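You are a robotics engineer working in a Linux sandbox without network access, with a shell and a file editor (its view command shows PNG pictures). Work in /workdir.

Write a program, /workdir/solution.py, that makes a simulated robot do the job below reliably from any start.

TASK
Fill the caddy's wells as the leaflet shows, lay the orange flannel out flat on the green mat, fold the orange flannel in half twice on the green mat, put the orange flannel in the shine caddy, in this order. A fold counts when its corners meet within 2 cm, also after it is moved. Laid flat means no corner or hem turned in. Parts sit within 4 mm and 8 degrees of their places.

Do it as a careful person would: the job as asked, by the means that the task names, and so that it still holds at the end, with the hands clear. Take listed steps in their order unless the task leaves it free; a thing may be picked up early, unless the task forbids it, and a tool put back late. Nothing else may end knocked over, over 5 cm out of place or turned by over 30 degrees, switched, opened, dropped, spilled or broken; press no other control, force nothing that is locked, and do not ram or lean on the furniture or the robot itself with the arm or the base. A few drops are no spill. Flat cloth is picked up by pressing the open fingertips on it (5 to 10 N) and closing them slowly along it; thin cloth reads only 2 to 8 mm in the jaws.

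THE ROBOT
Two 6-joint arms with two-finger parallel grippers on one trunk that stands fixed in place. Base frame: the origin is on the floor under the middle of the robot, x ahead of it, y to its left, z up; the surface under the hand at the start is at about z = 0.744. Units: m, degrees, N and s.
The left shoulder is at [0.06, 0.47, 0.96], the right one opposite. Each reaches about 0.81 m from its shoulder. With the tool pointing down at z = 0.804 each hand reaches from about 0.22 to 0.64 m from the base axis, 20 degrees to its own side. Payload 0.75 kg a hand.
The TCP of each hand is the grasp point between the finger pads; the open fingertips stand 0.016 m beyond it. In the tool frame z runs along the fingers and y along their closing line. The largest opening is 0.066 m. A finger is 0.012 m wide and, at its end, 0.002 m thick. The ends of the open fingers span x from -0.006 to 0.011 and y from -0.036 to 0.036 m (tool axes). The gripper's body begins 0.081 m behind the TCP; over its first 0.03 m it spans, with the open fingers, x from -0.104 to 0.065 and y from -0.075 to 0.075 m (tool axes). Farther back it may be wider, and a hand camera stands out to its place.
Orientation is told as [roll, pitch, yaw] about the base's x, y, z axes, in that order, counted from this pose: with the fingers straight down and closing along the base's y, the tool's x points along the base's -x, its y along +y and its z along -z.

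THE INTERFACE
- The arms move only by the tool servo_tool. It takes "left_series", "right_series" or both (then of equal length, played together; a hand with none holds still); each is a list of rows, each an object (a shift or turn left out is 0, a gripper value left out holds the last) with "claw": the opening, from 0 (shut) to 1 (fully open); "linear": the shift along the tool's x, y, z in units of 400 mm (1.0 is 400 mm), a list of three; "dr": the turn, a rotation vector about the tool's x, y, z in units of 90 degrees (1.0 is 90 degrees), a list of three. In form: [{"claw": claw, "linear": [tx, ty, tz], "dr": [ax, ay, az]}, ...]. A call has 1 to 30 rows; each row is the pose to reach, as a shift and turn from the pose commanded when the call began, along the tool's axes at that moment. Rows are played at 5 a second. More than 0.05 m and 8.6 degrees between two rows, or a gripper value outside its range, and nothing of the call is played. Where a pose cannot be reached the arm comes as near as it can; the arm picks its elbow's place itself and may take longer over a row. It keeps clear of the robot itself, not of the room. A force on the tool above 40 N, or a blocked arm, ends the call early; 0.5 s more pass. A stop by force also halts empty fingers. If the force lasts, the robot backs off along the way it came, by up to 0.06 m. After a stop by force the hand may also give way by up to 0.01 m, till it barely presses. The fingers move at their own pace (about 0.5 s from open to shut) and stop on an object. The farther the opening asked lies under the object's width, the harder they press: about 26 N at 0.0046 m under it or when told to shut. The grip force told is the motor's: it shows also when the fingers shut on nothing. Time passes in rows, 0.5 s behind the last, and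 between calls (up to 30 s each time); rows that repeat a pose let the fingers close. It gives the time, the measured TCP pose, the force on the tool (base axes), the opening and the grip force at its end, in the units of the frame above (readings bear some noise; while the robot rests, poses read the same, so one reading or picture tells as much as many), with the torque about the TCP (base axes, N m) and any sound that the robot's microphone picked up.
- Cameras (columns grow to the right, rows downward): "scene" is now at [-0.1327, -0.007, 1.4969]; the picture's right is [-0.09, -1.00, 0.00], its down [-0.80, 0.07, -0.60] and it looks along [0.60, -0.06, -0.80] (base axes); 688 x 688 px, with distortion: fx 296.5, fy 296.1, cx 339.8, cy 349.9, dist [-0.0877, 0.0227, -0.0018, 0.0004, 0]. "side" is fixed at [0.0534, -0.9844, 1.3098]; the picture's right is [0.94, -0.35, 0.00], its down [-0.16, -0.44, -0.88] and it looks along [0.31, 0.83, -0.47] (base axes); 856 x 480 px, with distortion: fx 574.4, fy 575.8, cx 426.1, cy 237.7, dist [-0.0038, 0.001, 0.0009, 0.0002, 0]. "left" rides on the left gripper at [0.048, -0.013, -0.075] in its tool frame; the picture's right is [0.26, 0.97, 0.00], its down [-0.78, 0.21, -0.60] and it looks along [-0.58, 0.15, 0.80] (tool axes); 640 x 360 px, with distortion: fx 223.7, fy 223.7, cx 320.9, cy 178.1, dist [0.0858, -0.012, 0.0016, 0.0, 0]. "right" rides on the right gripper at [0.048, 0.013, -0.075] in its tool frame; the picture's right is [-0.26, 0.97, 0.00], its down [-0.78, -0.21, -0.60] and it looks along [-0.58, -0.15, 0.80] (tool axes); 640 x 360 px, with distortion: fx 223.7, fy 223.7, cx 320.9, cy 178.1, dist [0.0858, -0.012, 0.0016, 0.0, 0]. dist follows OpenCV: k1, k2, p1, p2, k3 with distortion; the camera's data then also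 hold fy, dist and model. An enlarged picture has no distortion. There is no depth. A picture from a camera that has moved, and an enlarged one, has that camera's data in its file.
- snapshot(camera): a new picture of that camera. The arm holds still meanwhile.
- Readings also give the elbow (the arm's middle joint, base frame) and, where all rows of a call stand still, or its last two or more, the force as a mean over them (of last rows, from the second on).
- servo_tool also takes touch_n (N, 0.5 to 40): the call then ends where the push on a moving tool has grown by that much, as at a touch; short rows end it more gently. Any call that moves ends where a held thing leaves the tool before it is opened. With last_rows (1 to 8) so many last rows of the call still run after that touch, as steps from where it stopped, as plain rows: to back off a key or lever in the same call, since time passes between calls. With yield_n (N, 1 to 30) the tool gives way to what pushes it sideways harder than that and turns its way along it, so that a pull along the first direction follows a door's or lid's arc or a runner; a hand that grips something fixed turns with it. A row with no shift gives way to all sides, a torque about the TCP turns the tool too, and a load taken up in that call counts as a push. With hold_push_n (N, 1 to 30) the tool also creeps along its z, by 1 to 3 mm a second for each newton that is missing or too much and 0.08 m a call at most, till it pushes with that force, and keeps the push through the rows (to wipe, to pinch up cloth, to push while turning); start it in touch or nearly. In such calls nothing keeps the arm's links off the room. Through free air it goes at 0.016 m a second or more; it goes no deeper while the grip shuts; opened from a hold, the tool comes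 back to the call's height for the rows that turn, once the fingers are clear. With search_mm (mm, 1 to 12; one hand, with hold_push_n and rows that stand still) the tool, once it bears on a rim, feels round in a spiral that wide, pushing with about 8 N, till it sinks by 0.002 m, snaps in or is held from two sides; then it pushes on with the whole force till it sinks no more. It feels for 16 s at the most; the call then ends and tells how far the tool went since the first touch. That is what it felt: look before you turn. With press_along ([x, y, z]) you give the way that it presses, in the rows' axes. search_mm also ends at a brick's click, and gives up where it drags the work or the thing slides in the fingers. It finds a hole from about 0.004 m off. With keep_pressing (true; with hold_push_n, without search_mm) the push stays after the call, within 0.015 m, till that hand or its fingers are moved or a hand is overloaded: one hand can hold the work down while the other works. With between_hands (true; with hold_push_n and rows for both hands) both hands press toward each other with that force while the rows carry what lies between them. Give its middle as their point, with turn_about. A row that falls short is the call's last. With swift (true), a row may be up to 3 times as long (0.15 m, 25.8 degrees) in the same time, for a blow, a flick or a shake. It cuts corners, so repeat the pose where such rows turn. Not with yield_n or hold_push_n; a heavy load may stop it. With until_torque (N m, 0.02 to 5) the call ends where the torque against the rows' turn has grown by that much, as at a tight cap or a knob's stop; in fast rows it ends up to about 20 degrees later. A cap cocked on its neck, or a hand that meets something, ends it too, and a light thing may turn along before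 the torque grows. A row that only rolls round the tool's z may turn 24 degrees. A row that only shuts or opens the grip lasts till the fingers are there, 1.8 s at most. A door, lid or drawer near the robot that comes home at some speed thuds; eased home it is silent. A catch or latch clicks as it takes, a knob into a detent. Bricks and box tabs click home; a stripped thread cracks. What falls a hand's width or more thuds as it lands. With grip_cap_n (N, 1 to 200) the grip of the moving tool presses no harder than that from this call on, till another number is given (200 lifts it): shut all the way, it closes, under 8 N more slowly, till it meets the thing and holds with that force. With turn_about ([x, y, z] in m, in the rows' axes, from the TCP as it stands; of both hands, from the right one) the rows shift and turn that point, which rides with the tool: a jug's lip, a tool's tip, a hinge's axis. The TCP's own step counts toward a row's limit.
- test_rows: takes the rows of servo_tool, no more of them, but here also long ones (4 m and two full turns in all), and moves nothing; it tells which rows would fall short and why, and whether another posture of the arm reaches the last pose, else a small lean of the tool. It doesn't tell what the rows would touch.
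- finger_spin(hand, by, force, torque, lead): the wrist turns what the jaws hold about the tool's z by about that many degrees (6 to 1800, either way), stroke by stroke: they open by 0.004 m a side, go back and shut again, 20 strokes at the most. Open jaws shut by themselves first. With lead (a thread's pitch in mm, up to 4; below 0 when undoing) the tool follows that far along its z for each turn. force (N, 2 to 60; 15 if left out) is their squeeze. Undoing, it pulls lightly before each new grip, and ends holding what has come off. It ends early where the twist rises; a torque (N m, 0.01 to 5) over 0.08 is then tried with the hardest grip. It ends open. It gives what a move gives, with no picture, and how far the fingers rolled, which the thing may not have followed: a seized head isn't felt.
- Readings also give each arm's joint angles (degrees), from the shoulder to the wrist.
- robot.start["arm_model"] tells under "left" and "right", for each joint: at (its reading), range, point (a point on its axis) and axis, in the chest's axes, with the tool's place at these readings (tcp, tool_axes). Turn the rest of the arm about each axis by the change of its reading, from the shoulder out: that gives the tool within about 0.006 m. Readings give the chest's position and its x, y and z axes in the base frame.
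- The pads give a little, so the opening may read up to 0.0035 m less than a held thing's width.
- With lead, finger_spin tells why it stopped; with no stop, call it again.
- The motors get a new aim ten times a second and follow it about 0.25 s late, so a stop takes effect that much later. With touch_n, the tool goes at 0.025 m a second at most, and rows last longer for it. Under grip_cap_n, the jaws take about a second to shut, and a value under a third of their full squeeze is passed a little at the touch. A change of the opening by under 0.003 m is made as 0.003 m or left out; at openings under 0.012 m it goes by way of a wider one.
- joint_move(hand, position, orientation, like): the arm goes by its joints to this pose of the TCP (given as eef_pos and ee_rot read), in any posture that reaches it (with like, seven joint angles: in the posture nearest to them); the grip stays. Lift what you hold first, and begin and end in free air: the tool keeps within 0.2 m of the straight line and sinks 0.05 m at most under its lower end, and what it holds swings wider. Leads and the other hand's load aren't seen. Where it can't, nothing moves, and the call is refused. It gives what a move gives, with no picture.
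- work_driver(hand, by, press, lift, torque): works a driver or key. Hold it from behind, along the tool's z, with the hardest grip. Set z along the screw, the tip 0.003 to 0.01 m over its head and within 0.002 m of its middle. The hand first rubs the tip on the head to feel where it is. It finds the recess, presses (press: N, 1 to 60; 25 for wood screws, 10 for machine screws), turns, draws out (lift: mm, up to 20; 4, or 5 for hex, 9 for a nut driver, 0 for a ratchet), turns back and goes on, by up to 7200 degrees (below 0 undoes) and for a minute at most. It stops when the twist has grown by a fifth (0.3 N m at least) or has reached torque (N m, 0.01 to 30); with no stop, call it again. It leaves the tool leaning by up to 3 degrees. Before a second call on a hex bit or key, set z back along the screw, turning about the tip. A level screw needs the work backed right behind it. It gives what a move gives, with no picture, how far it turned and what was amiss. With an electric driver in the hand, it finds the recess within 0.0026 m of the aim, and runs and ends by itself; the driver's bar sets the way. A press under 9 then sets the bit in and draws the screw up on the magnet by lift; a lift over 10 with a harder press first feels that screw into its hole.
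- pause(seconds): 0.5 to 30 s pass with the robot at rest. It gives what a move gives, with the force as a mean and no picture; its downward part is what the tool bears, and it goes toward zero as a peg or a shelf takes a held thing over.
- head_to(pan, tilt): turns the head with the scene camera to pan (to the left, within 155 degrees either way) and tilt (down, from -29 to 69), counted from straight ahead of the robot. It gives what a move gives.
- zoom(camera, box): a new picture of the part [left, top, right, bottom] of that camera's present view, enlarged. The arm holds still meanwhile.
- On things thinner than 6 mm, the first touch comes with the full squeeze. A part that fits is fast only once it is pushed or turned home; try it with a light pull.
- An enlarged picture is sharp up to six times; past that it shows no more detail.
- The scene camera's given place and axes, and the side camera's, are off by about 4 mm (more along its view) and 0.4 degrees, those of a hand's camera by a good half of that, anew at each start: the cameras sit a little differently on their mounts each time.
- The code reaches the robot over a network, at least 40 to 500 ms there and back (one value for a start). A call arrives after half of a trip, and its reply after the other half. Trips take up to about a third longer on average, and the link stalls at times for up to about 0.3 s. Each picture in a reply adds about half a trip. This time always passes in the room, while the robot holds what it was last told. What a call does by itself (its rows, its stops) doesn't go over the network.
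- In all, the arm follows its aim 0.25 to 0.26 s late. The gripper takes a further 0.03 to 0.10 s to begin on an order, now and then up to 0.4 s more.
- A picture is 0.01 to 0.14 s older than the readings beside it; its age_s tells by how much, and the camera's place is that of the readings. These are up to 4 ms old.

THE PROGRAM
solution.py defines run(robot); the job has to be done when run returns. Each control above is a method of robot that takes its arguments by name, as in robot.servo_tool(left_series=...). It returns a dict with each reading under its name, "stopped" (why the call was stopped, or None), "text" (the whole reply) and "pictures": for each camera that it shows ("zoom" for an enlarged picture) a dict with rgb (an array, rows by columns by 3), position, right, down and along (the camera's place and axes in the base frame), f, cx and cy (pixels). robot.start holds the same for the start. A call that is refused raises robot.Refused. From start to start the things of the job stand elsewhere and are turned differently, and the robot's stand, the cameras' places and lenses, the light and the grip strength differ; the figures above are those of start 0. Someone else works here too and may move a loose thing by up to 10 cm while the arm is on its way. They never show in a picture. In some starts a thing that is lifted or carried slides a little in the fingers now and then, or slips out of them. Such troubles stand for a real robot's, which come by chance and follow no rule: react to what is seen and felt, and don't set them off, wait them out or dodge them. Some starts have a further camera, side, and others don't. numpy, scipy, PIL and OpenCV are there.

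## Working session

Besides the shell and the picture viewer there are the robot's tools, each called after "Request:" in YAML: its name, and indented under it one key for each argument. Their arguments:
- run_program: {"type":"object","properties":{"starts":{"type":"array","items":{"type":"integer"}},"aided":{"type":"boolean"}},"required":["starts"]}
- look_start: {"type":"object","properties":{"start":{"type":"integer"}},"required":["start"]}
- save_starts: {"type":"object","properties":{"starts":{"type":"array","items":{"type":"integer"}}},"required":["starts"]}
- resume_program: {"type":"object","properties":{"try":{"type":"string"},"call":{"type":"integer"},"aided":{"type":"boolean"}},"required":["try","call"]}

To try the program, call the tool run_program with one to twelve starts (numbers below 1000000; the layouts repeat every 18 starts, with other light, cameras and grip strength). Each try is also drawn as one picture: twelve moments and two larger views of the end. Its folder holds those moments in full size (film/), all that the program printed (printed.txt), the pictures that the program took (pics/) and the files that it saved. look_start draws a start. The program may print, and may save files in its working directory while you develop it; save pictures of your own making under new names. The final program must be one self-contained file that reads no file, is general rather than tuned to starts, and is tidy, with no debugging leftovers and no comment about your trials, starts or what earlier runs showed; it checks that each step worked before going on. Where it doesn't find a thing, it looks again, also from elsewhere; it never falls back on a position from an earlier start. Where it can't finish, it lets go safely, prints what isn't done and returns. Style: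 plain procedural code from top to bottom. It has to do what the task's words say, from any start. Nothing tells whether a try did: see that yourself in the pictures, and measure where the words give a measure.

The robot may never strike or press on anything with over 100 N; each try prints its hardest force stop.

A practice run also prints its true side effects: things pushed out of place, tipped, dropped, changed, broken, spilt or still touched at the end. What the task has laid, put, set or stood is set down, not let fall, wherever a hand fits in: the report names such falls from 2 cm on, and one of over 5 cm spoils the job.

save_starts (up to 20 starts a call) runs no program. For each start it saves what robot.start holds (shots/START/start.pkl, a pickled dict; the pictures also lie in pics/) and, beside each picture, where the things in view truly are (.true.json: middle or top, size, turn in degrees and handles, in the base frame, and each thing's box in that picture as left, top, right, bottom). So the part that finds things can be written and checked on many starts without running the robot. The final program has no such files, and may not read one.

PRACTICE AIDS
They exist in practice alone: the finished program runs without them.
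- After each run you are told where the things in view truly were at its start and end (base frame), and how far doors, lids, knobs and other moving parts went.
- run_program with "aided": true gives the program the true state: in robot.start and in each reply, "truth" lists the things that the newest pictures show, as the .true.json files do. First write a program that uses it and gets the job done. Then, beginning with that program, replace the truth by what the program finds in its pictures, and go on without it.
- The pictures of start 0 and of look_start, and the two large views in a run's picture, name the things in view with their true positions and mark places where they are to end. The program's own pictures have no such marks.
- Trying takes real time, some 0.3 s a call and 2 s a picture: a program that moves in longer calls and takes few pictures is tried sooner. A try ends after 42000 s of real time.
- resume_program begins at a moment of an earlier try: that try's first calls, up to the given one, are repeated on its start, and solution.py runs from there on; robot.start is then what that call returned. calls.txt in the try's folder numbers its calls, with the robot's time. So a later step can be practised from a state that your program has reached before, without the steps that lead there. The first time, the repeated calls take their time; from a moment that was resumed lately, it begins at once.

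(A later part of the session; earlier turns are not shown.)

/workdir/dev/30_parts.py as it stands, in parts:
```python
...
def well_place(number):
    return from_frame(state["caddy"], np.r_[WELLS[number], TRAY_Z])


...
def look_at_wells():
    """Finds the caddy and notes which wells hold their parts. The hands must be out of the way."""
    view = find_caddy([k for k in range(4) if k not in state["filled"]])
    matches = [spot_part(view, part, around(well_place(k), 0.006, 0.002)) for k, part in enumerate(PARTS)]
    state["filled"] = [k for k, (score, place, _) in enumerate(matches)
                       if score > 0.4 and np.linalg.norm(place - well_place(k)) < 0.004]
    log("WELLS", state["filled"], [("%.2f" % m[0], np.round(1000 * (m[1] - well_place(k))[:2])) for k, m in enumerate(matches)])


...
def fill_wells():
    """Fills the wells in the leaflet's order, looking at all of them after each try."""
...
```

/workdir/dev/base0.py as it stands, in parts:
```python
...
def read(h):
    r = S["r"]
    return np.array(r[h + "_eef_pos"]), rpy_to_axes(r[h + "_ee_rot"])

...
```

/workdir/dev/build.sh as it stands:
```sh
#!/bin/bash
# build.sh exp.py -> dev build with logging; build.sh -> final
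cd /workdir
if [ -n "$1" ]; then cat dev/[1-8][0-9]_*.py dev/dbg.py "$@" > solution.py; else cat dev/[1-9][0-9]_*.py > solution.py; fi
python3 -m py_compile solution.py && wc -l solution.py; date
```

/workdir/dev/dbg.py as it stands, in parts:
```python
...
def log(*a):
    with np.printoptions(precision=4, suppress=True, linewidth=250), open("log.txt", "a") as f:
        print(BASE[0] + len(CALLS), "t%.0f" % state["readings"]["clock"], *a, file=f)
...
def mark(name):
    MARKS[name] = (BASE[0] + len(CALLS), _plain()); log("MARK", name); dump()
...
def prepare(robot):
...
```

```bash
cd /workdir && cat dev/35_flannel.py dev/40_cloth.py dev/50_flatten.py dev/60_fold.py; cat dev/e16.py dev/e15.py dev/cache.py dev/resume.py dev/lg.sh
```

```text
# ---------------------------------------------------------------- seeing the flannel

FLANNEL = 0.27  # the length of its sides
FIRST_STRIPE = 0.06  # how far from a corner the first red stripe crosses each hem
CLOTH_Z = 0.745
CELL = 0.001


def map_flannel(view, low, high, cell=CELL):
    """Maps of the flannel from above, or None. Its warmth is about 1.3 where it faces the camera, less on folds."""
    grid = level_grid(low, high, cell, CLOTH_Z)
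    red, green, blue = np.moveaxis(sample(log_colours(view, 0.6), project(view, grid)), -1, 0)
    warmth = np.where(red > 0, red - blue - state["bench"][0] + state["bench"][2], 0)
    over_caddy = np.all(np.abs(to_frame(state["caddy"], grid)[..., :2] - [0.008, -0.008]) < CADDY_HALF + 0.012 + cell, -1)
    cores = patches(opened(warmth > 0.9, 3), 0.0004 / cell ** 2)
    near = cv2.distanceTransform(np.uint8(~np.any(cores, 0)), cv2.DIST_L2, 3) * cell < 0.012 if cores else False
    found = patches(near & (warmth > np.where(over_caddy, 0.9, 0.4)), 0.008 / cell ** 2)
    if not found:
        return None
    redness = red - green - 0.39 * warmth
    return {"grid": grid, "warmth": warmth, "stripes": redness - np.median(redness[found[0]]), "mask": filled(found[0])}


def outline_of(flannel):
    """The outline as evenly spaced points, anticlockwise from above."""
    rows = max(cv2.findContours(flannel["mask"].astype(np.uint8), cv2.RETR_EXTERNAL, cv2.CHAIN_APPROX_NONE)[0], key=len)
    points = gaussian_filter1d(flannel["grid"][rows[:, 0, 1], rows[:, 0, 0]], 0.8, axis=0, mode="wrap")
    if cv2.contourArea(points[:, :2].astype(np.float32), True) < 0:
        points = points[::-1]
    points = np.r_[points, points[:1]]
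    run = np.r_[0, np.cumsum(np.linalg.norm(np.diff(points, axis=0), axis=1))]
    return np.stack([np.interp(np.arange(0, run[-1], CELL), run, points[:, k]) for k in range(3)], -1)


def mapped(flannel, name, points):
    """Values of one of the flannel's maps at points."""
    cells = (np.asarray(points) - flannel["grid"][0, 0])[..., 1::-1] / CELL
    return sample(flannel[name].astype(np.float32), cells)


def fit_line(points):
    """The middle and direction of points along a line, and how far they stray from it."""
    middle = points.mean(0)
    _, spreads, directions = np.linalg.svd(points - middle, full_matrices=False)
    return middle, directions[0] * np.sign(directions[0] @ (points[-1] - points[0])), spreads[1] / len(points) ** 0.5


def first_stripe(flannel, leg, side):
    """How far along a stretch of the outline the first stripe meets it."""
    inward = side * np.cross(UP, leg[8:] - leg[:-8]) / (8 * CELL)
    redness = np.mean([mapped(flannel, "stripes", leg[4:-4] + inset * inward) for inset in (0.003, 0.005, 0.007)], 0)
    hits = np.flatnonzero((redness > 0.07) & (redness == maximum_filter1d(redness, 9)))
    return (hits[0] + 4) * CELL if len(hits) else math.inf


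def find_tips(flannel):
    """The points where the outline juts out, each with its two legs and how much it looks like a flat corner."""
    outline = flannel["outline"]
    bends = sum(np.arctan2(np.cross(outline - np.roll(outline, span, 0), np.roll(outline, -span, 0) - outline)[:, 2],
                           ((outline - np.roll(outline, span, 0)) * (np.roll(outline, -span, 0) - outline)).sum(1))
                for span in (4, 10, 20)) / 3
    tips = []
    for index in np.flatnonzero((bends == maximum_filter1d(bends, 41, mode="wrap")) & (bends > 0.5)):
        around = np.roll(outline, -index, 0)
        legs = [around[:85], np.r_[around[:1], around[:-85:-1]]]
        lines = [fit_line(leg[3:40]) for leg in legs]
        inward = unit(np.cross(UP, lines[0][1] - lines[1][1]))
        angle = math.acos(np.clip(lines[0][1] @ lines[1][1], -1, 1))
        fan = np.array([around[0] + reach * turn(UP * angle * share) @ inward
                        for reach in np.arange(0.008, 0.04, 0.003) for share in np.linspace(-0.3, 0.3, 7)])
        marks = {"angle": angle, "stray": max(line[2] for line in lines), "spread": mapped(flannel, "warmth", fan).std(),
                 "first": first_stripe(flannel, legs[0], 1), "second": first_stripe(flannel, legs[1], -1)}
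        stripes = np.mean([1 / (1 + ((marks[k] - FIRST_STRIPE) / 0.012) ** 2) if marks[k] < 1 else 0.25
                           for k in ("first", "second")])
        shape = 1 / (1 + (((angle - math.pi / 2) / 0.3) ** 2 + (marks["stray"] / 0.001) ** 2
                          + (marks["spread"] / 0.08) ** 2) / 4)
        half = np.clip(angle, 1.4, 2.0) / 2
        tips.append({"point": around[0], "inward": inward, "legs": [turn(UP * sign * half) @ inward for sign in (-1, 1)],
                     "corner": stripes ** 2 * (0.5 + 0.5 * shape) * 0.8 + 0.2 * shape, "marks": marks})
    return tips


def fit_box(outline):
    """The corners where the four straight sides of an outline meet: far left, near left, near right, far right."""
    yaw = wrapped(math.radians(cv2.minAreaRect(outline[:, :2].astype(np.float32))[2]), math.pi / 2)
    local = to_frame((0, 0, yaw), outline)
    low, high = local.min(0), local.max(0)
    sides = []
    for axis, bound in ((0, high), (1, high), (0, low), (1, low)):
        share = (local[:, 1 - axis] - low[1 - axis]) / (high - low)[1 - axis]
        side = outline[(np.abs(local[:, axis] - bound[axis]) < 0.4 * (high - low)[axis]) & (np.abs(share - 0.5) < 0.36)]
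        if len(side) < 10:
            return from_frame((0, 0, yaw), [[high[0], high[1], CLOTH_Z], [low[0], high[1], CLOTH_Z],
                                            [low[0], low[1], CLOTH_Z], [high[0], low[1], CLOTH_Z]])
        dx, dy, x, y = cv2.fitLine(side[:, :2].astype(np.float32) / CELL, cv2.DIST_HUBER, 0, 0.01, 0.01).ravel()
        sides.append(np.cross([x * CELL, y * CELL, 1.0], [dx, dy, 0.0]))
    meets = np.cross(sides, np.roll(sides, -1, 0))
    return np.c_[meets[:, :2] / meets[:, 2:], [CLOTH_Z] * 4]


def describe(flannel):
    flannel["outline"] = outline_of(flannel)
    flannel["middle"] = flannel["grid"][flannel["mask"]].mean(0)
    flannel["area"] = flannel["mask"].sum() * CELL ** 2
    flannel["tips"] = find_tips(flannel)
    flannel["box"] = box = fit_box(flannel["outline"])
    flannel["sides"] = np.linalg.norm(box - np.roll(box, 1, 0), axis=1)
    flannel["gaps"] = np.linalg.norm(flannel["outline"] - box[:, None], axis=2).min(1)
    return flannel


def look_at_flannel():
    """Finds the flannel in a wide view and maps it from an enlarged one. The hands must be out of the way."""
    for attempt in range(3):
        view = scene_view()
        state["bench"] = bench_seen(view)
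        rough = map_flannel(view, BENCH_LOW, BENCH_HIGH, 0.003)
        if rough is not None:
            points = rough["grid"][rough["mask"]]
            low, high = points.min(0) - 0.025, points.max(0) + 0.025
            flannel = map_flannel(scene_zoom(corners_of(np.r_[(low + high)[:2] / 2, 0], (high - low) / 2, CLOTH_Z)),
                                  low, high)
            if flannel is not None:
                return describe(flannel)
    raise Trouble("the flannel was not found")


# ---------------------------------------------------------------- handling cloth

PINCH_WIDTH = 0.045
LAYER = 0.0018  # what each layer of a pinched ridge reads in the jaws


def pressing(hand, point, facing, pitch=0):
    """A free pose with both fingertips on the surface at a point, pitched about as asked, or None."""
    return leaning(hand, surface_at(point), facing, heading(facing),
                   sorted(range(-44, 45, 2), key=lambda lean: abs(lean - pitch)))


def layers(hand):
    return opening(hand) / LAYER


def slide_jaws(hands, width, **options):
    """Brings the jaws slowly to a width. The rows sway a little, so that they keep their pace."""
    for _ in range(4):
        rows = 2 * math.ceil(max(abs(opening(hand) - width) for hand in hands) / 0.011 + 1e-6)
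        aims = {hand: [shifted(state["aim"][hand], 0.0006 * min(row, rows + 1 - row + 0.5) * state["aim"][hand][1][:, 0])
                       for row in range(1, rows + 1)] for hand in hands}
        if not play(aims, {hand: claw_ramp(hand, width, rows) for hand in hands}, **options)["stopped"]:
            break


def rise(poses, height):
    """Lifts the hands off the surface that they pressed on."""
    go(poses, height * UP, step=0.012)
    for hand in poses:
        reset_aim(hand)


def pinch(poses, push=5.0, width=PINCH_WIDTH, height=0.03):
    """From above their poses, presses the open fingertips on the cloth, closes them along it and lifts a little."""
    go(poses, 0.02 * UP, step=0.02, jaws=width)
    settle(poses, 0.0015, 2)
    go(poses, step=0.007)
    play({hand: [state["aim"][hand]] * 3 for hand in poses}, **push_down(poses, push))
    peek(poses, "push")
    slide_jaws(poses, 0.0, **push_down(poses, push))
    set_jaws({hand: 0.0 for hand in poses})
    peek(poses, "shut")
    rise(poses, height)
    peek(poses, "up")


def unpinch(poses, width=PINCH_WIDTH):
    """Puts pinched ridges down and smooths them out by opening the jaws along the cloth."""
    go(poses, step=0.008)
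    slide_jaws(poses, min(width + 0.008, FULL_OPENING), **push_down(poses, 5.0))
    rise(poses, 0.04)


def lay_down(pose_at, hands, length, drag=0.02, last=0.007):
    """Lowers cloth that hangs this long from the hands, so that it trails behind them.

    pose_at gives a hand's pose from how far it is short of its last place and how high over the mat."""
    def through(points, step):
        follow({hand: [pose_at(hand, *point) for point in points] for hand in hands}, step=step)

    through([(length + drag + 0.04, length + 0.025)], 0.025)
    peek(hands, "hang")
    through([(length + drag - 0.04, length - 0.02), (drag + 0.03, 0.05), (0.02, last + 0.012), (0.0, last)], 0.016)
    peek(hands, "laid")


def let_go(ways):
    """Opens the jaws and strokes the held ridges flat, each hand moving off in its direction."""
    poses = goals(ways)
    follow({hand: [shifted(poses[hand], 0.012 * way + 0.004 * UP)] for hand, way in ways.items()}, step=0.004, jaws=0.03)
    set_jaws({hand: 0.03 for hand in ways})
    follow({hand: [shifted(poses[hand], 0.03 * way + 0.012 * UP), shifted(poses[hand], 0.035 * way + 0.09 * UP)]
            for hand, way in ways.items()}, step=0.018)


# ---------------------------------------------------------------- laying the flannel flat

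DIAGONAL = FLANNEL * math.sqrt(2)
BEAK = 0.034  # how far inside a corner it is pinched, across its diagonal
BEAK_WIDTH = 0.04


def work_place():
    """The frame on the mat where the flannel is laid: as near the middle between the arms as the mat allows."""
    wanted = to_frame(state["mat"], [0.37, 0.0, 0.0])
    return np.r_[from_frame(state["mat"], np.clip(wanted, -0.03, 0.03))[:2], state["mat"][2]]


def tip_grip(hand, tip, depth=BEAK, pitch=0):
    """A pose that raises a ridge along the middle of a tip, or as nearly along it as the arm allows, or None."""
    point = tip["point"] + depth * tip["inward"]
    if np.all(np.abs(to_frame(state["caddy"], point)[:2]) < CADDY_HALF + 0.03):
        return None
    options = []
    for offset in range(-180, 180, 15):
        facing = bearing(tip["inward"]) + math.radians(offset)
        roll = wrapped(facing - bearing(outward(hand, point)))
        pose = pressing(hand, point, facing, pitch) if abs(roll) < 2.6 else None
        if pose is not None:
            lean = math.asin(pose[1][:, 2] @ heading(facing)) - math.radians(pitch)
            options.append((abs(wrapped(offset, 180)) / 45 + (roll / 2.5) ** 2 + (lean / 0.6) ** 2, pose))
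    return min(options, key=lambda option: option[0])[1] if options else None


def holding(hands):
    return all(opening(hand) > 0.001 for hand in hands)


def take(poses, width=BEAK_WIDTH):
    approach(poses)
    pinch(poses, width=width)
    return holding(poses)


def put_down(hands, width=BEAK_WIDTH):
    """Stands the hands on the bench where they are and smooths out what they hold."""
    poses = {}
    for hand in hands:
        point = held_point(hand)
        poses[hand] = pressing(hand, point, facing_of(hand)) or tips_at(surface_at(point), state["goal"][hand][1])
    unpinch(poses, width)


def trail(hand, end, way, facing, drag):
    """Lifts the held flannel till it hangs free and trails it along the bench, so that a corner lies farthest behind."""
    length = DIAGONAL - BEAK

    def pose_at(_, short, height):
        return carrying(hand, surface_at(end) - short * way + height * UP, facing)

    point, start = held_point(hand), end - (length + drag + 0.04) * way
    turning = wrapped(facing - bearing(outward(hand, start))) - wrapped(facing_of(hand) - bearing(outward(hand, point)))
    follow({hand: [carrying(hand, at_height(point + share * (start - point), z), facing_of(hand) + share * turning
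                            + wrapped(bearing(outward(hand, point + share * (start - point))) - bearing(outward(hand, point))))
                   for share, z in ((0.0, 0.86), (0.1, 1.0), (0.3, 1.12), (0.6, 1.13), (0.9, 1.12))]}, step=0.035)
    lay_down(pose_at, [hand], length, drag, 0.012)


def farthest_tip(flannel, point):
    return max(flannel["tips"], key=lambda tip: np.linalg.norm(tip["point"] - point))


def spread(pose_at, span, length, drag):
    """Lifts what both hands hold, turns it to hang as pose_at has it and lays it down."""
    go(goals(HANDS), 0.06 * UP, step=0.02)
    starts = {hand: held_point(hand) for hand in HANDS}
    facings = {hand: facing_of(hand) for hand in HANDS}
    ends = {hand: pose_at(hand, length + drag + 0.04, length + 0.025) for hand in HANDS}
    ends = {hand: (pose[0] + pose[1] @ FINGERTIP, bearing(np.cross(pose[1][:, 1], UP))) for hand, pose in ends.items()}
    first, last = starts["left"] - starts["right"], ends["left"][0] - ends["right"][0]
    paths = {hand: [] for hand in HANDS}
    for share, rise in ((0.05, 0.5), (0.25, 0.95), (0.5, 1.0), (0.75, 1.0)):
        middle = sum(starts[hand] + np.array([share, share, rise]) * (ends[hand][0] - starts[hand]) for hand in HANDS) / 2
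        across = heading(bearing(first) + share * wrapped(bearing(last) - bearing(first)))
        half = (np.linalg.norm(first) + share * (span - np.linalg.norm(first))) / 2
        for hand in HANDS:
            paths[hand].append(carrying(hand, middle + SIDE[hand] * half * across,
                                        facings[hand] + share * wrapped(ends[hand][1] - facings[hand]), STYLE["pitch"]))
    follow(paths, step=0.03)
    lay_down(pose_at, HANDS, length, drag, 0.012)


def open_out(flannel):
    """Finds a corner, then the one opposite, spreads the flannel between them as a triangle and opens that."""
    place, mat = work_place(), state["mat"]
    lane = max(mat[0] - 0.08, 0.34)
    left, ahead = heading(math.pi / 2), heading(place[2])
    tip = max(flannel["tips"], key=lambda tip: -tip["point"][1])
    if not take({"left": tip_grip("left", tip)}):
        return
    trail("left", np.array([lane, 0.04, 0.0]), -left, facing_of("left"), 0.06)
    put_down(["left"])
    park(["left"])
    tip = farthest_tip(seen("look drag")[0], np.array([lane, 0.04, CLOTH_Z]))
    if not take({"left": tip_grip("left", tip)}):
        return
    trail("left", np.array([lane, max(mat[1] - 0.12, -0.07) + DIAGONAL - BEAK, 0.0]), left, -math.pi / 2, 0.06)
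    tip = farthest_tip(seen("look kite")[0], held_point("left"))
    if not take({"right": tip_grip("right", tip)}):
        return
    span = DIAGONAL - 2 * BEAK - 0.004
    apex = np.array([max(0.28, mat[0] - 0.17), max(0.0, mat[1] + 0.01), MAT_Z])
    spread(lambda hand, short, height: carrying(hand, apex + [DIAGONAL / 2 - short, SIDE[hand] * span / 2, height],
                                                -SIDE[hand] * math.pi / 2, STYLE["pitch"]), span, DIAGONAL / 2, 0.03)
    put_down(["right"])
    park(["right"])
    tip = min(seen("look triangle")[0]["tips"], key=lambda tip: np.linalg.norm(tip["point"] - apex))
    if not take({"right": tip_grip("right", tip, pitch=STYLE["pitch"])}):
        return
    span = FLANNEL - math.sqrt(2) * BEAK - 0.003
    spread(lambda hand, short, height: carrying(hand, from_frame(place, [short - span / 2, SIDE[hand] * span / 2, MAT_Z + height]),
                                                place[2] - SIDE[hand] * math.pi / 4, STYLE["pitch"]), span, FLANNEL - 0.02, 0.03)
    put_down(HANDS)
    park(HANDS)


# ---------------------------------------------------------------- folding

def on_mat(x, y, low, high):
    """The point nearest to x and y from which cloth, stretching from low to high along the mat's axes, lies on it."""
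    local = np.clip(to_frame(state["mat"], [x, y, MAT_Z])[:2], 0.012 - MAT_HALF - np.array(low),
                    MAT_HALF - 0.012 - np.array(high))
    return from_frame(state["mat"], np.r_[local, MAT_Z])


def far_hand():
    """The hand that takes the far end of the second fold."""
    return "left" if state["mat"][1] > -0.01 else "right"


def first_fold(flannel):
    """Lifts the flat flannel by both ends of its middle line and lays it down doubled, the fold toward the robot."""
    box = flannel["box"]
    ends = {"left": (box[0] + box[1]) / 2, "right": (box[2] + box[3]) / 2}
    across = level(ends["left"] - ends["right"])
    spots = {hand: ends[hand] - 0.028 * SIDE[hand] * across for hand in HANDS}
    poses = {hand: pressing(hand, spots[hand], bearing(SIDE[hand] * across)) for hand in HANDS}
    approach(poses)
    pinch(poses)
    half = np.linalg.norm(spots["left"] - spots["right"]) / 2
    ahead, across = heading(state["mat"][2]), heading(state["mat"][2] + math.pi / 2)
    end = on_mat(0.31, 0.03 * SIDE[far_hand()], (0, -FLANNEL / 2), (FLANNEL / 2, FLANNEL / 2))
    go(goals(HANDS), 0.12 * UP, step=0.02)
    lay_down(lambda hand, short, height: carrying(hand, end + (short + 0.015) * ahead + SIDE[hand] * half * across
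                                                  + height * UP, bearing(SIDE[hand] * across)), HANDS, 0.125)
    let_go({hand: -ahead for hand in HANDS})


def second_fold(flannel):
    """Raises a ridge of both layers across the doubled flannel, lifts it by both ends and lays it down sideways."""
    box, far = flannel["box"], far_hand()
    near = other(far)
    closed, hems = surface_at((box[1] + box[2]) / 2), surface_at((box[0] + box[3]) / 2)
    ahead, span = unit(hems - closed), np.linalg.norm(hems - closed)
    for number, reach in enumerate(STYLE["walk"]):
        poses = {far: pressing(far, closed + reach * span * ahead, bearing(ahead))}
        if number == 0:
            approach(poses)
        else:
            go({far: shifted(last, 0.006 * UP)}, step=0.012)
            slide_jaws([far], PINCH_WIDTH)
            go({far: shifted(last, 0.025 * UP)})
        pinch(poses, STYLE["push"], height=0.035 if number + 1 < len(STYLE["walk"]) else 0.015)
        last = poses[far]
    way = SIDE[near] * np.cross(UP, ahead)
    clamp = {near: carrying(near, closed + 0.02 * ahead + 0.005 * UP, bearing(ahead), 32, -way)}
    set_jaws({near: 0.04})
    approach({near: shifted(clamp[near], -0.04 * ahead)}, 0.05)
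    go(clamp, 0.015 * UP - 0.01 * ahead, step=0.015)
    settle([near], 0.0015, 2)
    go(clamp, step=0.008)
    peek([near], "push")
    slide_jaws([near], 0.0)
    set_jaws({near: 0.0})
    peek([near], "up")
    gap = STYLE["walk"][-1] * span - 0.02
    ahead, way = heading(state["mat"][2]), SIDE[near] * heading(state["mat"][2] + math.pi / 2)
    end = on_mat(closed[0], 0.01 * SIDE[far], (0, -0.14 * (near == "left")), (span, 0.14 * (near == "right")))

    def pose_at(hand, short, height):
        return carrying(hand, end + (0.02 + gap * (hand == far)) * ahead - (short + 0.015) * way + height * UP,
                        bearing(ahead), 32 * (hand == near), way * (1 if hand == far else -1))

    follow({hand: [shifted(state["goal"][hand], (0.13 if hand == far else 0.14) * UP)] for hand in HANDS}, step=0.02)
    lay_down(pose_at, HANDS, 0.125)
    let_go({hand: way for hand in HANDS})
    go(goals([near]), -0.05 * ahead + 0.05 * way + 0.03 * UP)
    park([near])


def stow(flannel):
    """Pinches all layers of the folded flannel, carries it level and sets it down in the caddy's tray."""
    box = flannel["box"]
    ends = {"left": (box[0] + box[1]) / 2, "right": (box[2] + box[3]) / 2}
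    closed, hems = ends[other(far_hand())], ends[far_hand()]
    spot = closed + STYLE["stow"] * unit(hems - closed)
    facing = bearing(ends["left"] - ends["right"])
    poses = {"right": pressing("right", spot, facing)}
    approach(poses)
    pinch(poses, 8.0)
    offset = turn(UP * (state["caddy"][2] + math.pi / 2 - facing)) @ (spot - box.mean(0))
    target = tips_at(from_frame(state["caddy"], [0.04, 0.0, TRAY_Z]) + offset, tool_axes(state["caddy"][2] + math.pi / 2))
    follow({"right": [shifted(poses["right"], 0.13 * UP), shifted(target, 0.13 * UP)]}, step=0.02)
    peek(["right"], "hang")
    unpinch({"right": target})
    go(goals(["right"]), 0.1 * UP)

@guarded
def run(robot):
    prepare(robot)
    f, c = seen("look")
    PEEK.update(["hang"])
    open_out(f)
    f, c = seen("look square")

@guarded
def run(robot):
    restore(robot)
    f, c = seen("look")
    first_fold(f); park(HANDS)
    f, c = seen("look fold1")
    PEEK.update(["up", "hang"])
    second_fold(f); park(HANDS)
    f, c = seen("look fold2")
    stow(f); park(["right"])
    scene_zoom(corners_of(state["caddy"], CADDY_HALF + 0.02, DECK_Z)); VIEWS[-1][1]["tag"] = "look end"
    log("PAIRS", pairs(cloth("end")))
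import glob, pickle, base64, zlib, sys
out = {}
for f in sorted(glob.glob('/workdir/runs/*/marks.pkl')):
    m = pickle.load(open(f, 'rb')).get('calibrated')
    if m and (len(sys.argv) < 2 or f.split('/')[-2].split('start')[-1] in sys.argv[1:]):
        s = m[1]
        out[tuple(round(float(v), 3) for v in s['mount']['left'][0]) + tuple(round(float(v), 2) for v in (s['lens']['f'], s['lens']['cx']))] = {k: s[k] for k in ('errors', 'mat', 'caddy', 'scene errors')}
open('/workdir/dev/_cache.py', 'w').write('\nCACHE = %r\n' % base64.b64encode(zlib.compress(pickle.dumps(out))))
print(len(out), list(out)[:3])
import sys, pickle, base64, zlib
m = pickle.load(open(sys.argv[1] + '/marks.pkl', 'rb'))[sys.argv[2]]
open('/workdir/dev/_state.py', 'w').write('\nSAVED = %r\n' % base64.b64encode(zlib.compress(pickle.dumps(m))))
print('call', m[0], 'clock', m[1]['readings']['clock'])
#!/bin/bash
# lg.sh run : compact log
sed -E 's/np\.(int64|float64)//g; s/([0-9]\.[0-9]{4})[0-9]+/\1/g; s/  +/ /g; s/\[ /[/g' $1/log.txt | grep -v MARK | cut -c1-${2:-170}
```

View /workdir/start0/pics/000_scene.png

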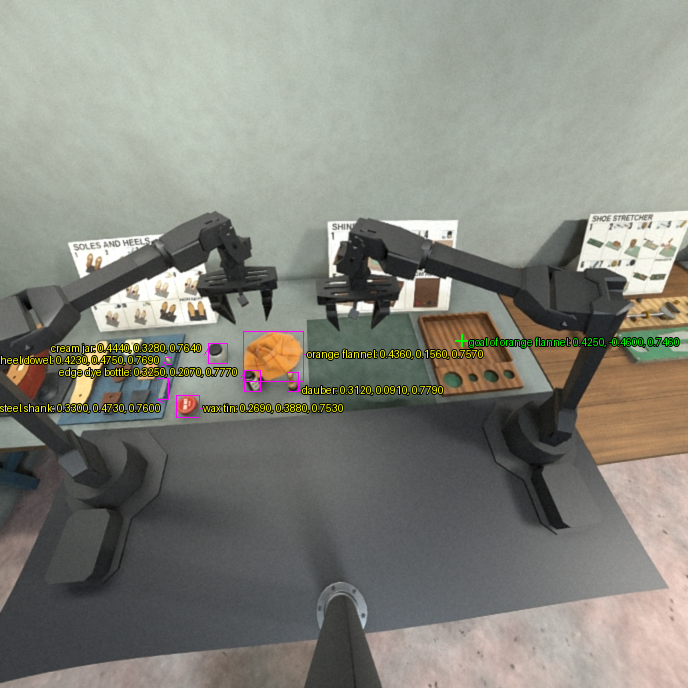

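```bash
cd /workdir && python3 - <<'E'
import re
p='dev/30_parts.py'; s=open(p).read()
s=s.replace("if score > 0.4 and np.linalg.norm(place - well_place(k)) < 0.004]","if score > 0.42 and np.linalg.norm(place - well_place(k)) < 0.006]")
open(p,'w').write(s)
E
cat > dev/e17.py <<'E'

@guarded
def run(robot):
    prepare(robot)
    try:
        fill_wells()
    except Trouble as e:
        log("TROUBLE", e)
    mark("filled")
E
python3 dev/cache.py 19 20 22 24 26 28 31 35 1 3 5 7 9 11 12 14 16 && dev/build.sh dev/_cache.py dev/e17.py
```

```text
17 [(0.047, -0.012, -0.076, 305.5, 339.8), (0.048, -0.013, -0.076, 317.0, 339.8), (0.047, -0.013, -0.076, 351.3, 339.8)]
1844 solution.py
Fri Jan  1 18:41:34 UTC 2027
```

Request:
run_program:
  starts: [22,24,26,14,12,35]
  aided: true

```text
start 22: the program ran to its end; ended at 153 s after 75 calls; force stops 0; side effects: none; picture: runs/028_start22/film.png
truly, at the start (base frame, m): wax tin middle [0.343, 0.172, 0.753], turned 34.0 degrees; dauber middle [0.35, 0.304, 0.779], turned 171.0 degrees; cream jar middle [0.47, 0.357, 0.764], turned -118.0 degrees; edge dye bottle middle [0.453, 0.156, 0.777], turned -59.0 degrees; orange flannel middle [0.635, 0.193, 0.757], its own corners [[0.657, 0.172, 0.741], [0.649, 0.104, 0.758], [0.65, 0.091, 0.761], [0.579, 0.271, 0.741]], 29% lying open; green mat top [0.495, -0.135, 0.744], turned -90.0 degrees; caddy top [0.525, -0.46, 0.746], turned -90.0 degrees; steel shank middle [0.43, 0.473, 0.76], turned 0.0 degrees; heel dowel middle [0.522, 0.475, 0.769], turned 0.0 degrees; heel dowel middle [0.567, 0.475, 0.769], turned 0.0 degrees; rubber top piece middle [0.394, 0.535, 0.762], turned 0.0 degrees; cork filler middle [0.497, 0.536, 0.76], turned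 0.0 degrees
truly, at the end (base frame, m): wax tin middle [0.383, -0.376, 0.759], turned -109.0 degrees; dauber middle [0.35, 0.304, 0.779], turned 171.0 degrees; cream jar middle [0.47, 0.357, 0.764], turned -118.0 degrees; edge dye bottle middle [0.453, 0.156, 0.777], turned -59.0 degrees; orange flannel middle [0.635, 0.193, 0.757], its own corners [[0.657, 0.172, 0.741], [0.649, 0.104, 0.758], [0.65, 0.091, 0.761], [0.579, 0.271, 0.741]], 29% lying open; green mat top [0.495, -0.135, 0.744], turned -90.0 degrees; caddy top [0.525, -0.46, 0.746], turned -90.0 degrees; shine caddy middle [0.485, -0.46, 0.756], turned -90.0 degrees; dark heel lift middle [0.394, 0.623, 0.761], turned 0.0 degrees; rubber top piece middle [0.394, 0.535, 0.762], turned 0.0 degrees; steel shank middle [0.43, 0.473, 0.76], turned 0.0 degrees; dark heel lift middle [0.494, 0.623, 0.761], turned 0.0 degrees; cork filler middle [0.497, 0.536, 0.76], turned 0.0 degrees; leather sole middle [0.495, 0.723, 0.768], turned 0.0 degrees; parts board middle [0.495, 0.615, 0.756], turned -90.0 degrees; heel dowel middle [0.522, 0.475, 0.769], turned 0.0 degrees

start 24: the program ran to its end; ended at 339 s after 203 calls; force stops 0; side effects: none; picture: runs/028_start24/film.png
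truly, at the start (base frame, m): wax tin middle [0.394, 0.424, 0.753], turned 115.0 degrees; dauber middle [0.274, 0.415, 0.779], turned 19.0 degrees; cream jar middle [0.302, 0.221, 0.764], turned 175.0 degrees; edge dye bottle middle [0.315, 0.492, 0.777], turned -34.0 degrees; orange flannel middle [0.558, 0.342, 0.756], its own corners [[0.584, 0.334, 0.741], [0.557, 0.244, 0.741], [0.604, 0.265, 0.744], [0.483, 0.371, 0.741]], 31% lying open; green mat top [0.445, -0.035, 0.744], turned -90.0 degrees; caddy top [0.475, -0.36, 0.746], turned -90.0 degrees; heel dowel middle [0.473, 0.575, 0.769], turned 0.0 degrees; steel shank middle [0.38, 0.573, 0.76], turned 0.0 degrees; heel dowel middle [0.518, 0.575, 0.769], turned 0.0 degrees; cork filler middle [0.447, 0.636, 0.76], turned 0.0 degrees; rubber top piece middle [0.344, 0.635, 0.762], turned 0.0 degrees; toe plate middle [0.541, 0.635, 0.761], turned 0.0 degrees; dark heel lift middle [0.444, 0.723, 0.761], turned 0.0 degrees; dark heel lift middle [0.344, 0.723, 0.761], turned 0.0 degrees; parts board middle [0.445, 0.715, 0.756], turned -90.0 degrees
truly, at the end (base frame, m): wax tin middle [0.331, -0.277, 0.759], turned 41.0 degrees; dauber middle [0.333, -0.339, 0.785], turned -14.0 degrees; cream jar middle [0.333, -0.396, 0.77], turned 177.0 degrees; edge dye bottle middle [0.331, -0.455, 0.783], turned 128.0 degrees; orange flannel middle [0.558, 0.342, 0.756], its own corners [[0.584, 0.334, 0.741], [0.557, 0.244, 0.741], [0.604, 0.265, 0.744], [0.483, 0.371, 0.741]], 31% lying open; green mat top [0.445, -0.035, 0.744], turned -90.0 degrees; caddy top [0.475, -0.36, 0.746], turned -90.0 degrees; rubber top piece middle [0.344, 0.635, 0.762], turned 0.0 degrees; steel shank middle [0.38, 0.573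, 0.76], turned 0.0 degrees; dark heel lift middle [0.344, 0.723, 0.761], turned 0.0 degrees; cork filler middle [0.447, 0.636, 0.76], turned 0.0 degrees; heel dowel middle [0.473, 0.575, 0.769], turned 0.0 degrees; dark heel lift middle [0.444, 0.723, 0.761], turned 0.0 degrees; parts board middle [0.445, 0.715, 0.756], turned -90.0 degrees; heel dowel middle [0.518, 0.575, 0.769], turned 0.0 degrees; toe plate middle [0.541, 0.635, 0.761], turned 0.0 degrees

start 26: the program ran to its end; ended at 776 s after 357 calls; force stops 0; side effects: none; picture: runs/028_start26/film.png
truly, at the start (base frame, m): wax tin middle [0.316, 0.468, 0.753], turned -174.0 degrees; dauber middle [0.309, 0.185, 0.779], turned -164.0 degrees; cream jar middle [0.394, 0.195, 0.764], turned 44.0 degrees; edge dye bottle middle [0.406, 0.272, 0.777], turned 138.0 degrees; orange flannel middle [0.556, 0.331, 0.755], its own corners [[0.589, 0.317, 0.741], [0.557, 0.23, 0.743], [0.543, 0.22, 0.741], [0.475, 0.381, 0.741]], 39% lying open; green mat top [0.445, -0.035, 0.744], turned -90.0 degrees; caddy top [0.475, -0.36, 0.746], turned -90.0 degrees
truly, at the end (base frame, m): wax tin middle [0.333, -0.278, 0.759], turned 119.0 degrees; dauber middle [0.332, -0.341, 0.785], turned -175.0 degrees; cream jar middle [0.333, -0.393, 0.777], turned 62.0 degrees; edge dye bottle middle [0.406, 0.272, 0.777], turned 138.0 degrees; orange flannel middle [0.556, 0.331, 0.755], its own corners [[0.589, 0.317, 0.741], [0.557, 0.23, 0.743], [0.543, 0.22, 0.741], [0.475, 0.381, 0.741]], 39% lying open; green mat top [0.445, -0.035, 0.744], turned -90.0 degrees; caddy top [0.475, -0.36, 0.746], turned -90.0 degrees; steel shank middle [0.38, 0.573, 0.76], turned 0.0 degrees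; rubber top piece middle [0.344, 0.635, 0.762], turned 0.0 degrees; heel dowel middle [0.472, 0.575, 0.769], turned 0.0 degrees; cork filler middle [0.447, 0.636, 0.76], turned 0.0 degrees; dark heel lift middle [0.344, 0.723, 0.761], turned 0.0 degrees; heel dowel middle [0.517, 0.575, 0.769], turned 0.0 degrees; parts board middle [0.445, 0.715, 0.756], turned -90.0 degrees; dark heel lift middle [0.444, 0.723, 0.761], turned 0.0 degrees; toe plate middle [0.541, 0.635, 0.761], turned 0.0 degrees

start 14: the program ran to its end; ended at 886 s after 551 calls; force stops 0; side effects: none; picture: runs/028_start14/film.png
truly, at the start (base frame, m): wax tin middle [0.238, 0.553, 0.753], turned 164.0 degrees; dauber middle [0.225, 0.315, 0.779], turned -136.0 degrees; cream jar middle [0.325, 0.525, 0.764], turned -42.0 degrees; edge dye bottle middle [0.285, 0.388, 0.777], turned -92.0 degrees; orange flannel middle [0.476, 0.44, 0.755], its own corners [[0.515, 0.427, 0.741], [0.477, 0.344, 0.741], [0.482, 0.336, 0.743], [0.403, 0.479, 0.742]], 37% lying open; green mat top [0.345, 0.065, 0.744], turned -90.0 degrees; caddy top [0.375, -0.26, 0.746], turned -90.0 degrees; shine caddy middle [0.335, -0.26, 0.756], turned -90.0 degrees; leaflet middle [0.627, -0.01, 0.873], turned -94.0 degrees; heel dowel middle [0.372, 0.675, 0.769], turned 0.0 degrees; heel dowel middle [0.417, 0.675, 0.769], turned 0.0 degrees; steel shank middle [0.28, 0.673, 0.76], turned 0.0 degrees; cork filler middle [0.347, 0.736, 0.76], turned 0.0 degrees
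truly, at the end (base frame, m): wax tin middle [0.232, -0.178, 0.759], turned 65.0 degrees; dauber middle [0.231, -0.239, 0.785], turned 152.0 degrees; cream jar middle [0.231, -0.298, 0.77], turned -51.0 degrees; edge dye bottle middle [0.324, -0.017, 0.781], turned -130.0 degrees; orange flannel middle [0.476, 0.44, 0.755], its own corners [[0.515, 0.427, 0.741], [0.477, 0.344, 0.741], [0.482, 0.336, 0.743], [0.403, 0.479, 0.742]], 37% lying open; green mat top [0.345, 0.065, 0.744], turned -90.0 degrees; caddy top [0.375, -0.26, 0.746], turned -90.0 degrees; shine caddy middle [0.335, -0.26, 0.756], turned -90.0 degrees; leaflet middle [0.627, -0.01, 0.873], turned -94.0 degrees; steel shank middle [0.28, 0.673, 0.76], turned 0.0 degrees; heel dowel middle [0.372, 0.675, 0.769], turned 0.0 degrees; rubber top piece middle [0.244, 0.735, 0.762], turned 0.0 degrees; cork filler middle [0.347, 0.736, 0.76], turned 0.0 degrees; heel dowel middle [0.417, 0.675, 0.769], turned 0.0 degrees; toe plate middle [0.441, 0.735, 0.761], turned 0.0 degrees; dark heel lift middle [0.244, 0.823, 0.761], turned 0.0 degrees

start 12: the program ran to its end; ended at 529 s after 323 calls; force stops 0; side effects: none; picture: runs/028_start12/film.png
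truly, at the start (base frame, m): wax tin middle [0.24, 0.217, 0.753], turned 143.0 degrees; dauber middle [0.265, 0.424, 0.779], turned 169.0 degrees; cream jar middle [0.317, 0.267, 0.764], turned -90.0 degrees; edge dye bottle middle [0.333, 0.174, 0.777], turned -100.0 degrees; orange flannel middle [0.496, 0.279, 0.756], its own corners [[0.525, 0.268, 0.741], [0.498, 0.177, 0.741], [0.547, 0.194, 0.744], [0.43, 0.31, 0.741]], 29% lying open; green mat top [0.395, -0.085, 0.744], turned -90.0 degrees; caddy top [0.425, -0.41, 0.746], turned -90.0 degrees; steel shank middle [0.33, 0.523, 0.76], turned 0.0 degrees; heel dowel middle [0.423, 0.525, 0.769], turned 0.0 degrees; heel dowel middle [0.468, 0.525, 0.769], turned 0.0 degrees; cork filler middle [0.397, 0.586, 0.76], turned 0.0 degrees; rubber top piece middle [0.294, 0.585, 0.762], turned 0.0 degrees
truly, at the end (base frame, m): wax tin middle [0.273, -0.331, 0.759], turned 109.0 degrees; dauber middle [0.274, -0.394, 0.785], turned 121.0 degrees; cream jar middle [0.276, -0.451, 0.77], turned -98.0 degrees; edge dye bottle middle [0.274, -0.509, 0.783], turned 117.0 degrees; orange flannel middle [0.496, 0.279, 0.756], its own corners [[0.525, 0.268, 0.741], [0.498, 0.177, 0.741], [0.547, 0.194, 0.744], [0.43, 0.31, 0.741]], 29% lying open; green mat top [0.395, -0.085, 0.744], turned -90.0 degrees; caddy top [0.418, -0.412, 0.746], turned -89.0 degrees; rubber top piece middle [0.294, 0.585, 0.762], turned 0.0 degrees; dark heel lift middle [0.294, 0.673, 0.761], turned 0.0 degrees; dark heel lift middle [0.394, 0.673, 0.761], turned 0.0 degrees; cork filler middle [0.397, 0.586, 0.76], turned 0.0 degrees; steel shank middle [0.33, 0.523, 0.76], turned 0.0 degrees; parts board middle [0.395, 0.665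, 0.756], turned -90.0 degrees; heel dowel middle [0.423, 0.525, 0.769], turned 0.0 degrees; leather sole middle [0.395, 0.773, 0.768], turned 0.0 degrees; heel dowel middle [0.468, 0.525, 0.769], turned 0.0 degrees

start 35: the program ran to its end; ended at 453 s after 302 calls; force stops 0; side effects: none; picture: runs/028_start35/film.png
truly, at the start (base frame, m): wax tin middle [0.442, 0.344, 0.753], turned -144.0 degrees; dauber middle [0.472, 0.154, 0.779], turned -143.0 degrees; cream jar middle [0.358, 0.198, 0.764], turned -116.0 degrees; edge dye bottle middle [0.357, 0.264, 0.777], turned 8.0 degrees; orange flannel middle [0.558, 0.2, 0.756], its own corners [[0.594, 0.169, 0.741], [0.555, 0.093, 0.741], [0.59, 0.123, 0.757], [0.467, 0.304, 0.741]], 32% lying open; green mat top [0.495, -0.135, 0.744], turned -90.0 degrees; caddy top [0.525, -0.46, 0.746], turned -90.0 degrees; steel shank middle [0.43, 0.473, 0.76], turned 0.0 degrees; heel dowel middle [0.523, 0.475, 0.769], turned 0.0 degrees; heel dowel middle [0.568, 0.475, 0.769], turned 0.0 degrees; rubber top piece middle [0.394, 0.535, 0.762], turned 0.0 degrees; cork filler middle [0.497, 0.536, 0.76], turned 0.0 degrees
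truly, at the end (base frame, m): wax tin middle [0.379, -0.38, 0.759], turned 136.0 degrees; dauber middle [0.379, -0.443, 0.785], turned 146.0 degrees; cream jar middle [0.379, -0.499, 0.77], turned 118.0 degrees; edge dye bottle middle [0.378, -0.558, 0.783], turned -140.0 degrees; orange flannel middle [0.558, 0.2, 0.756], its own corners [[0.594, 0.169, 0.741], [0.555, 0.093, 0.741], [0.59, 0.123, 0.757], [0.467, 0.304, 0.741]], 32% lying open; green mat top [0.495, -0.135, 0.744], turned -90.0 degrees; caddy top [0.522, -0.462, 0.746], turned -90.0 degrees; dark heel lift middle [0.394, 0.623, 0.761], turned 0.0 degrees; rubber top piece middle [0.394, 0.535, 0.762], turned 0.0 degrees; steel shank middle [0.43, 0.473, 0.76], turned 0.0 degrees; dark heel lift middle [0.494, 0.623, 0.761], turned 0.0 degrees; cork filler middle [0.497, 0.536, 0.76], turned 0.0 degrees; leather sole middle [0.495, 0.723, 0.768], turned 0.0 degrees; parts board middle [0.495, 0.615, 0.756], turned -90.0 degrees; shine caddy middle [0.482, -0.462, 0.756], turned -90.0 degrees; heel dowel middle [0.523, 0.475, 0.769], turned 0.0 degrees
```

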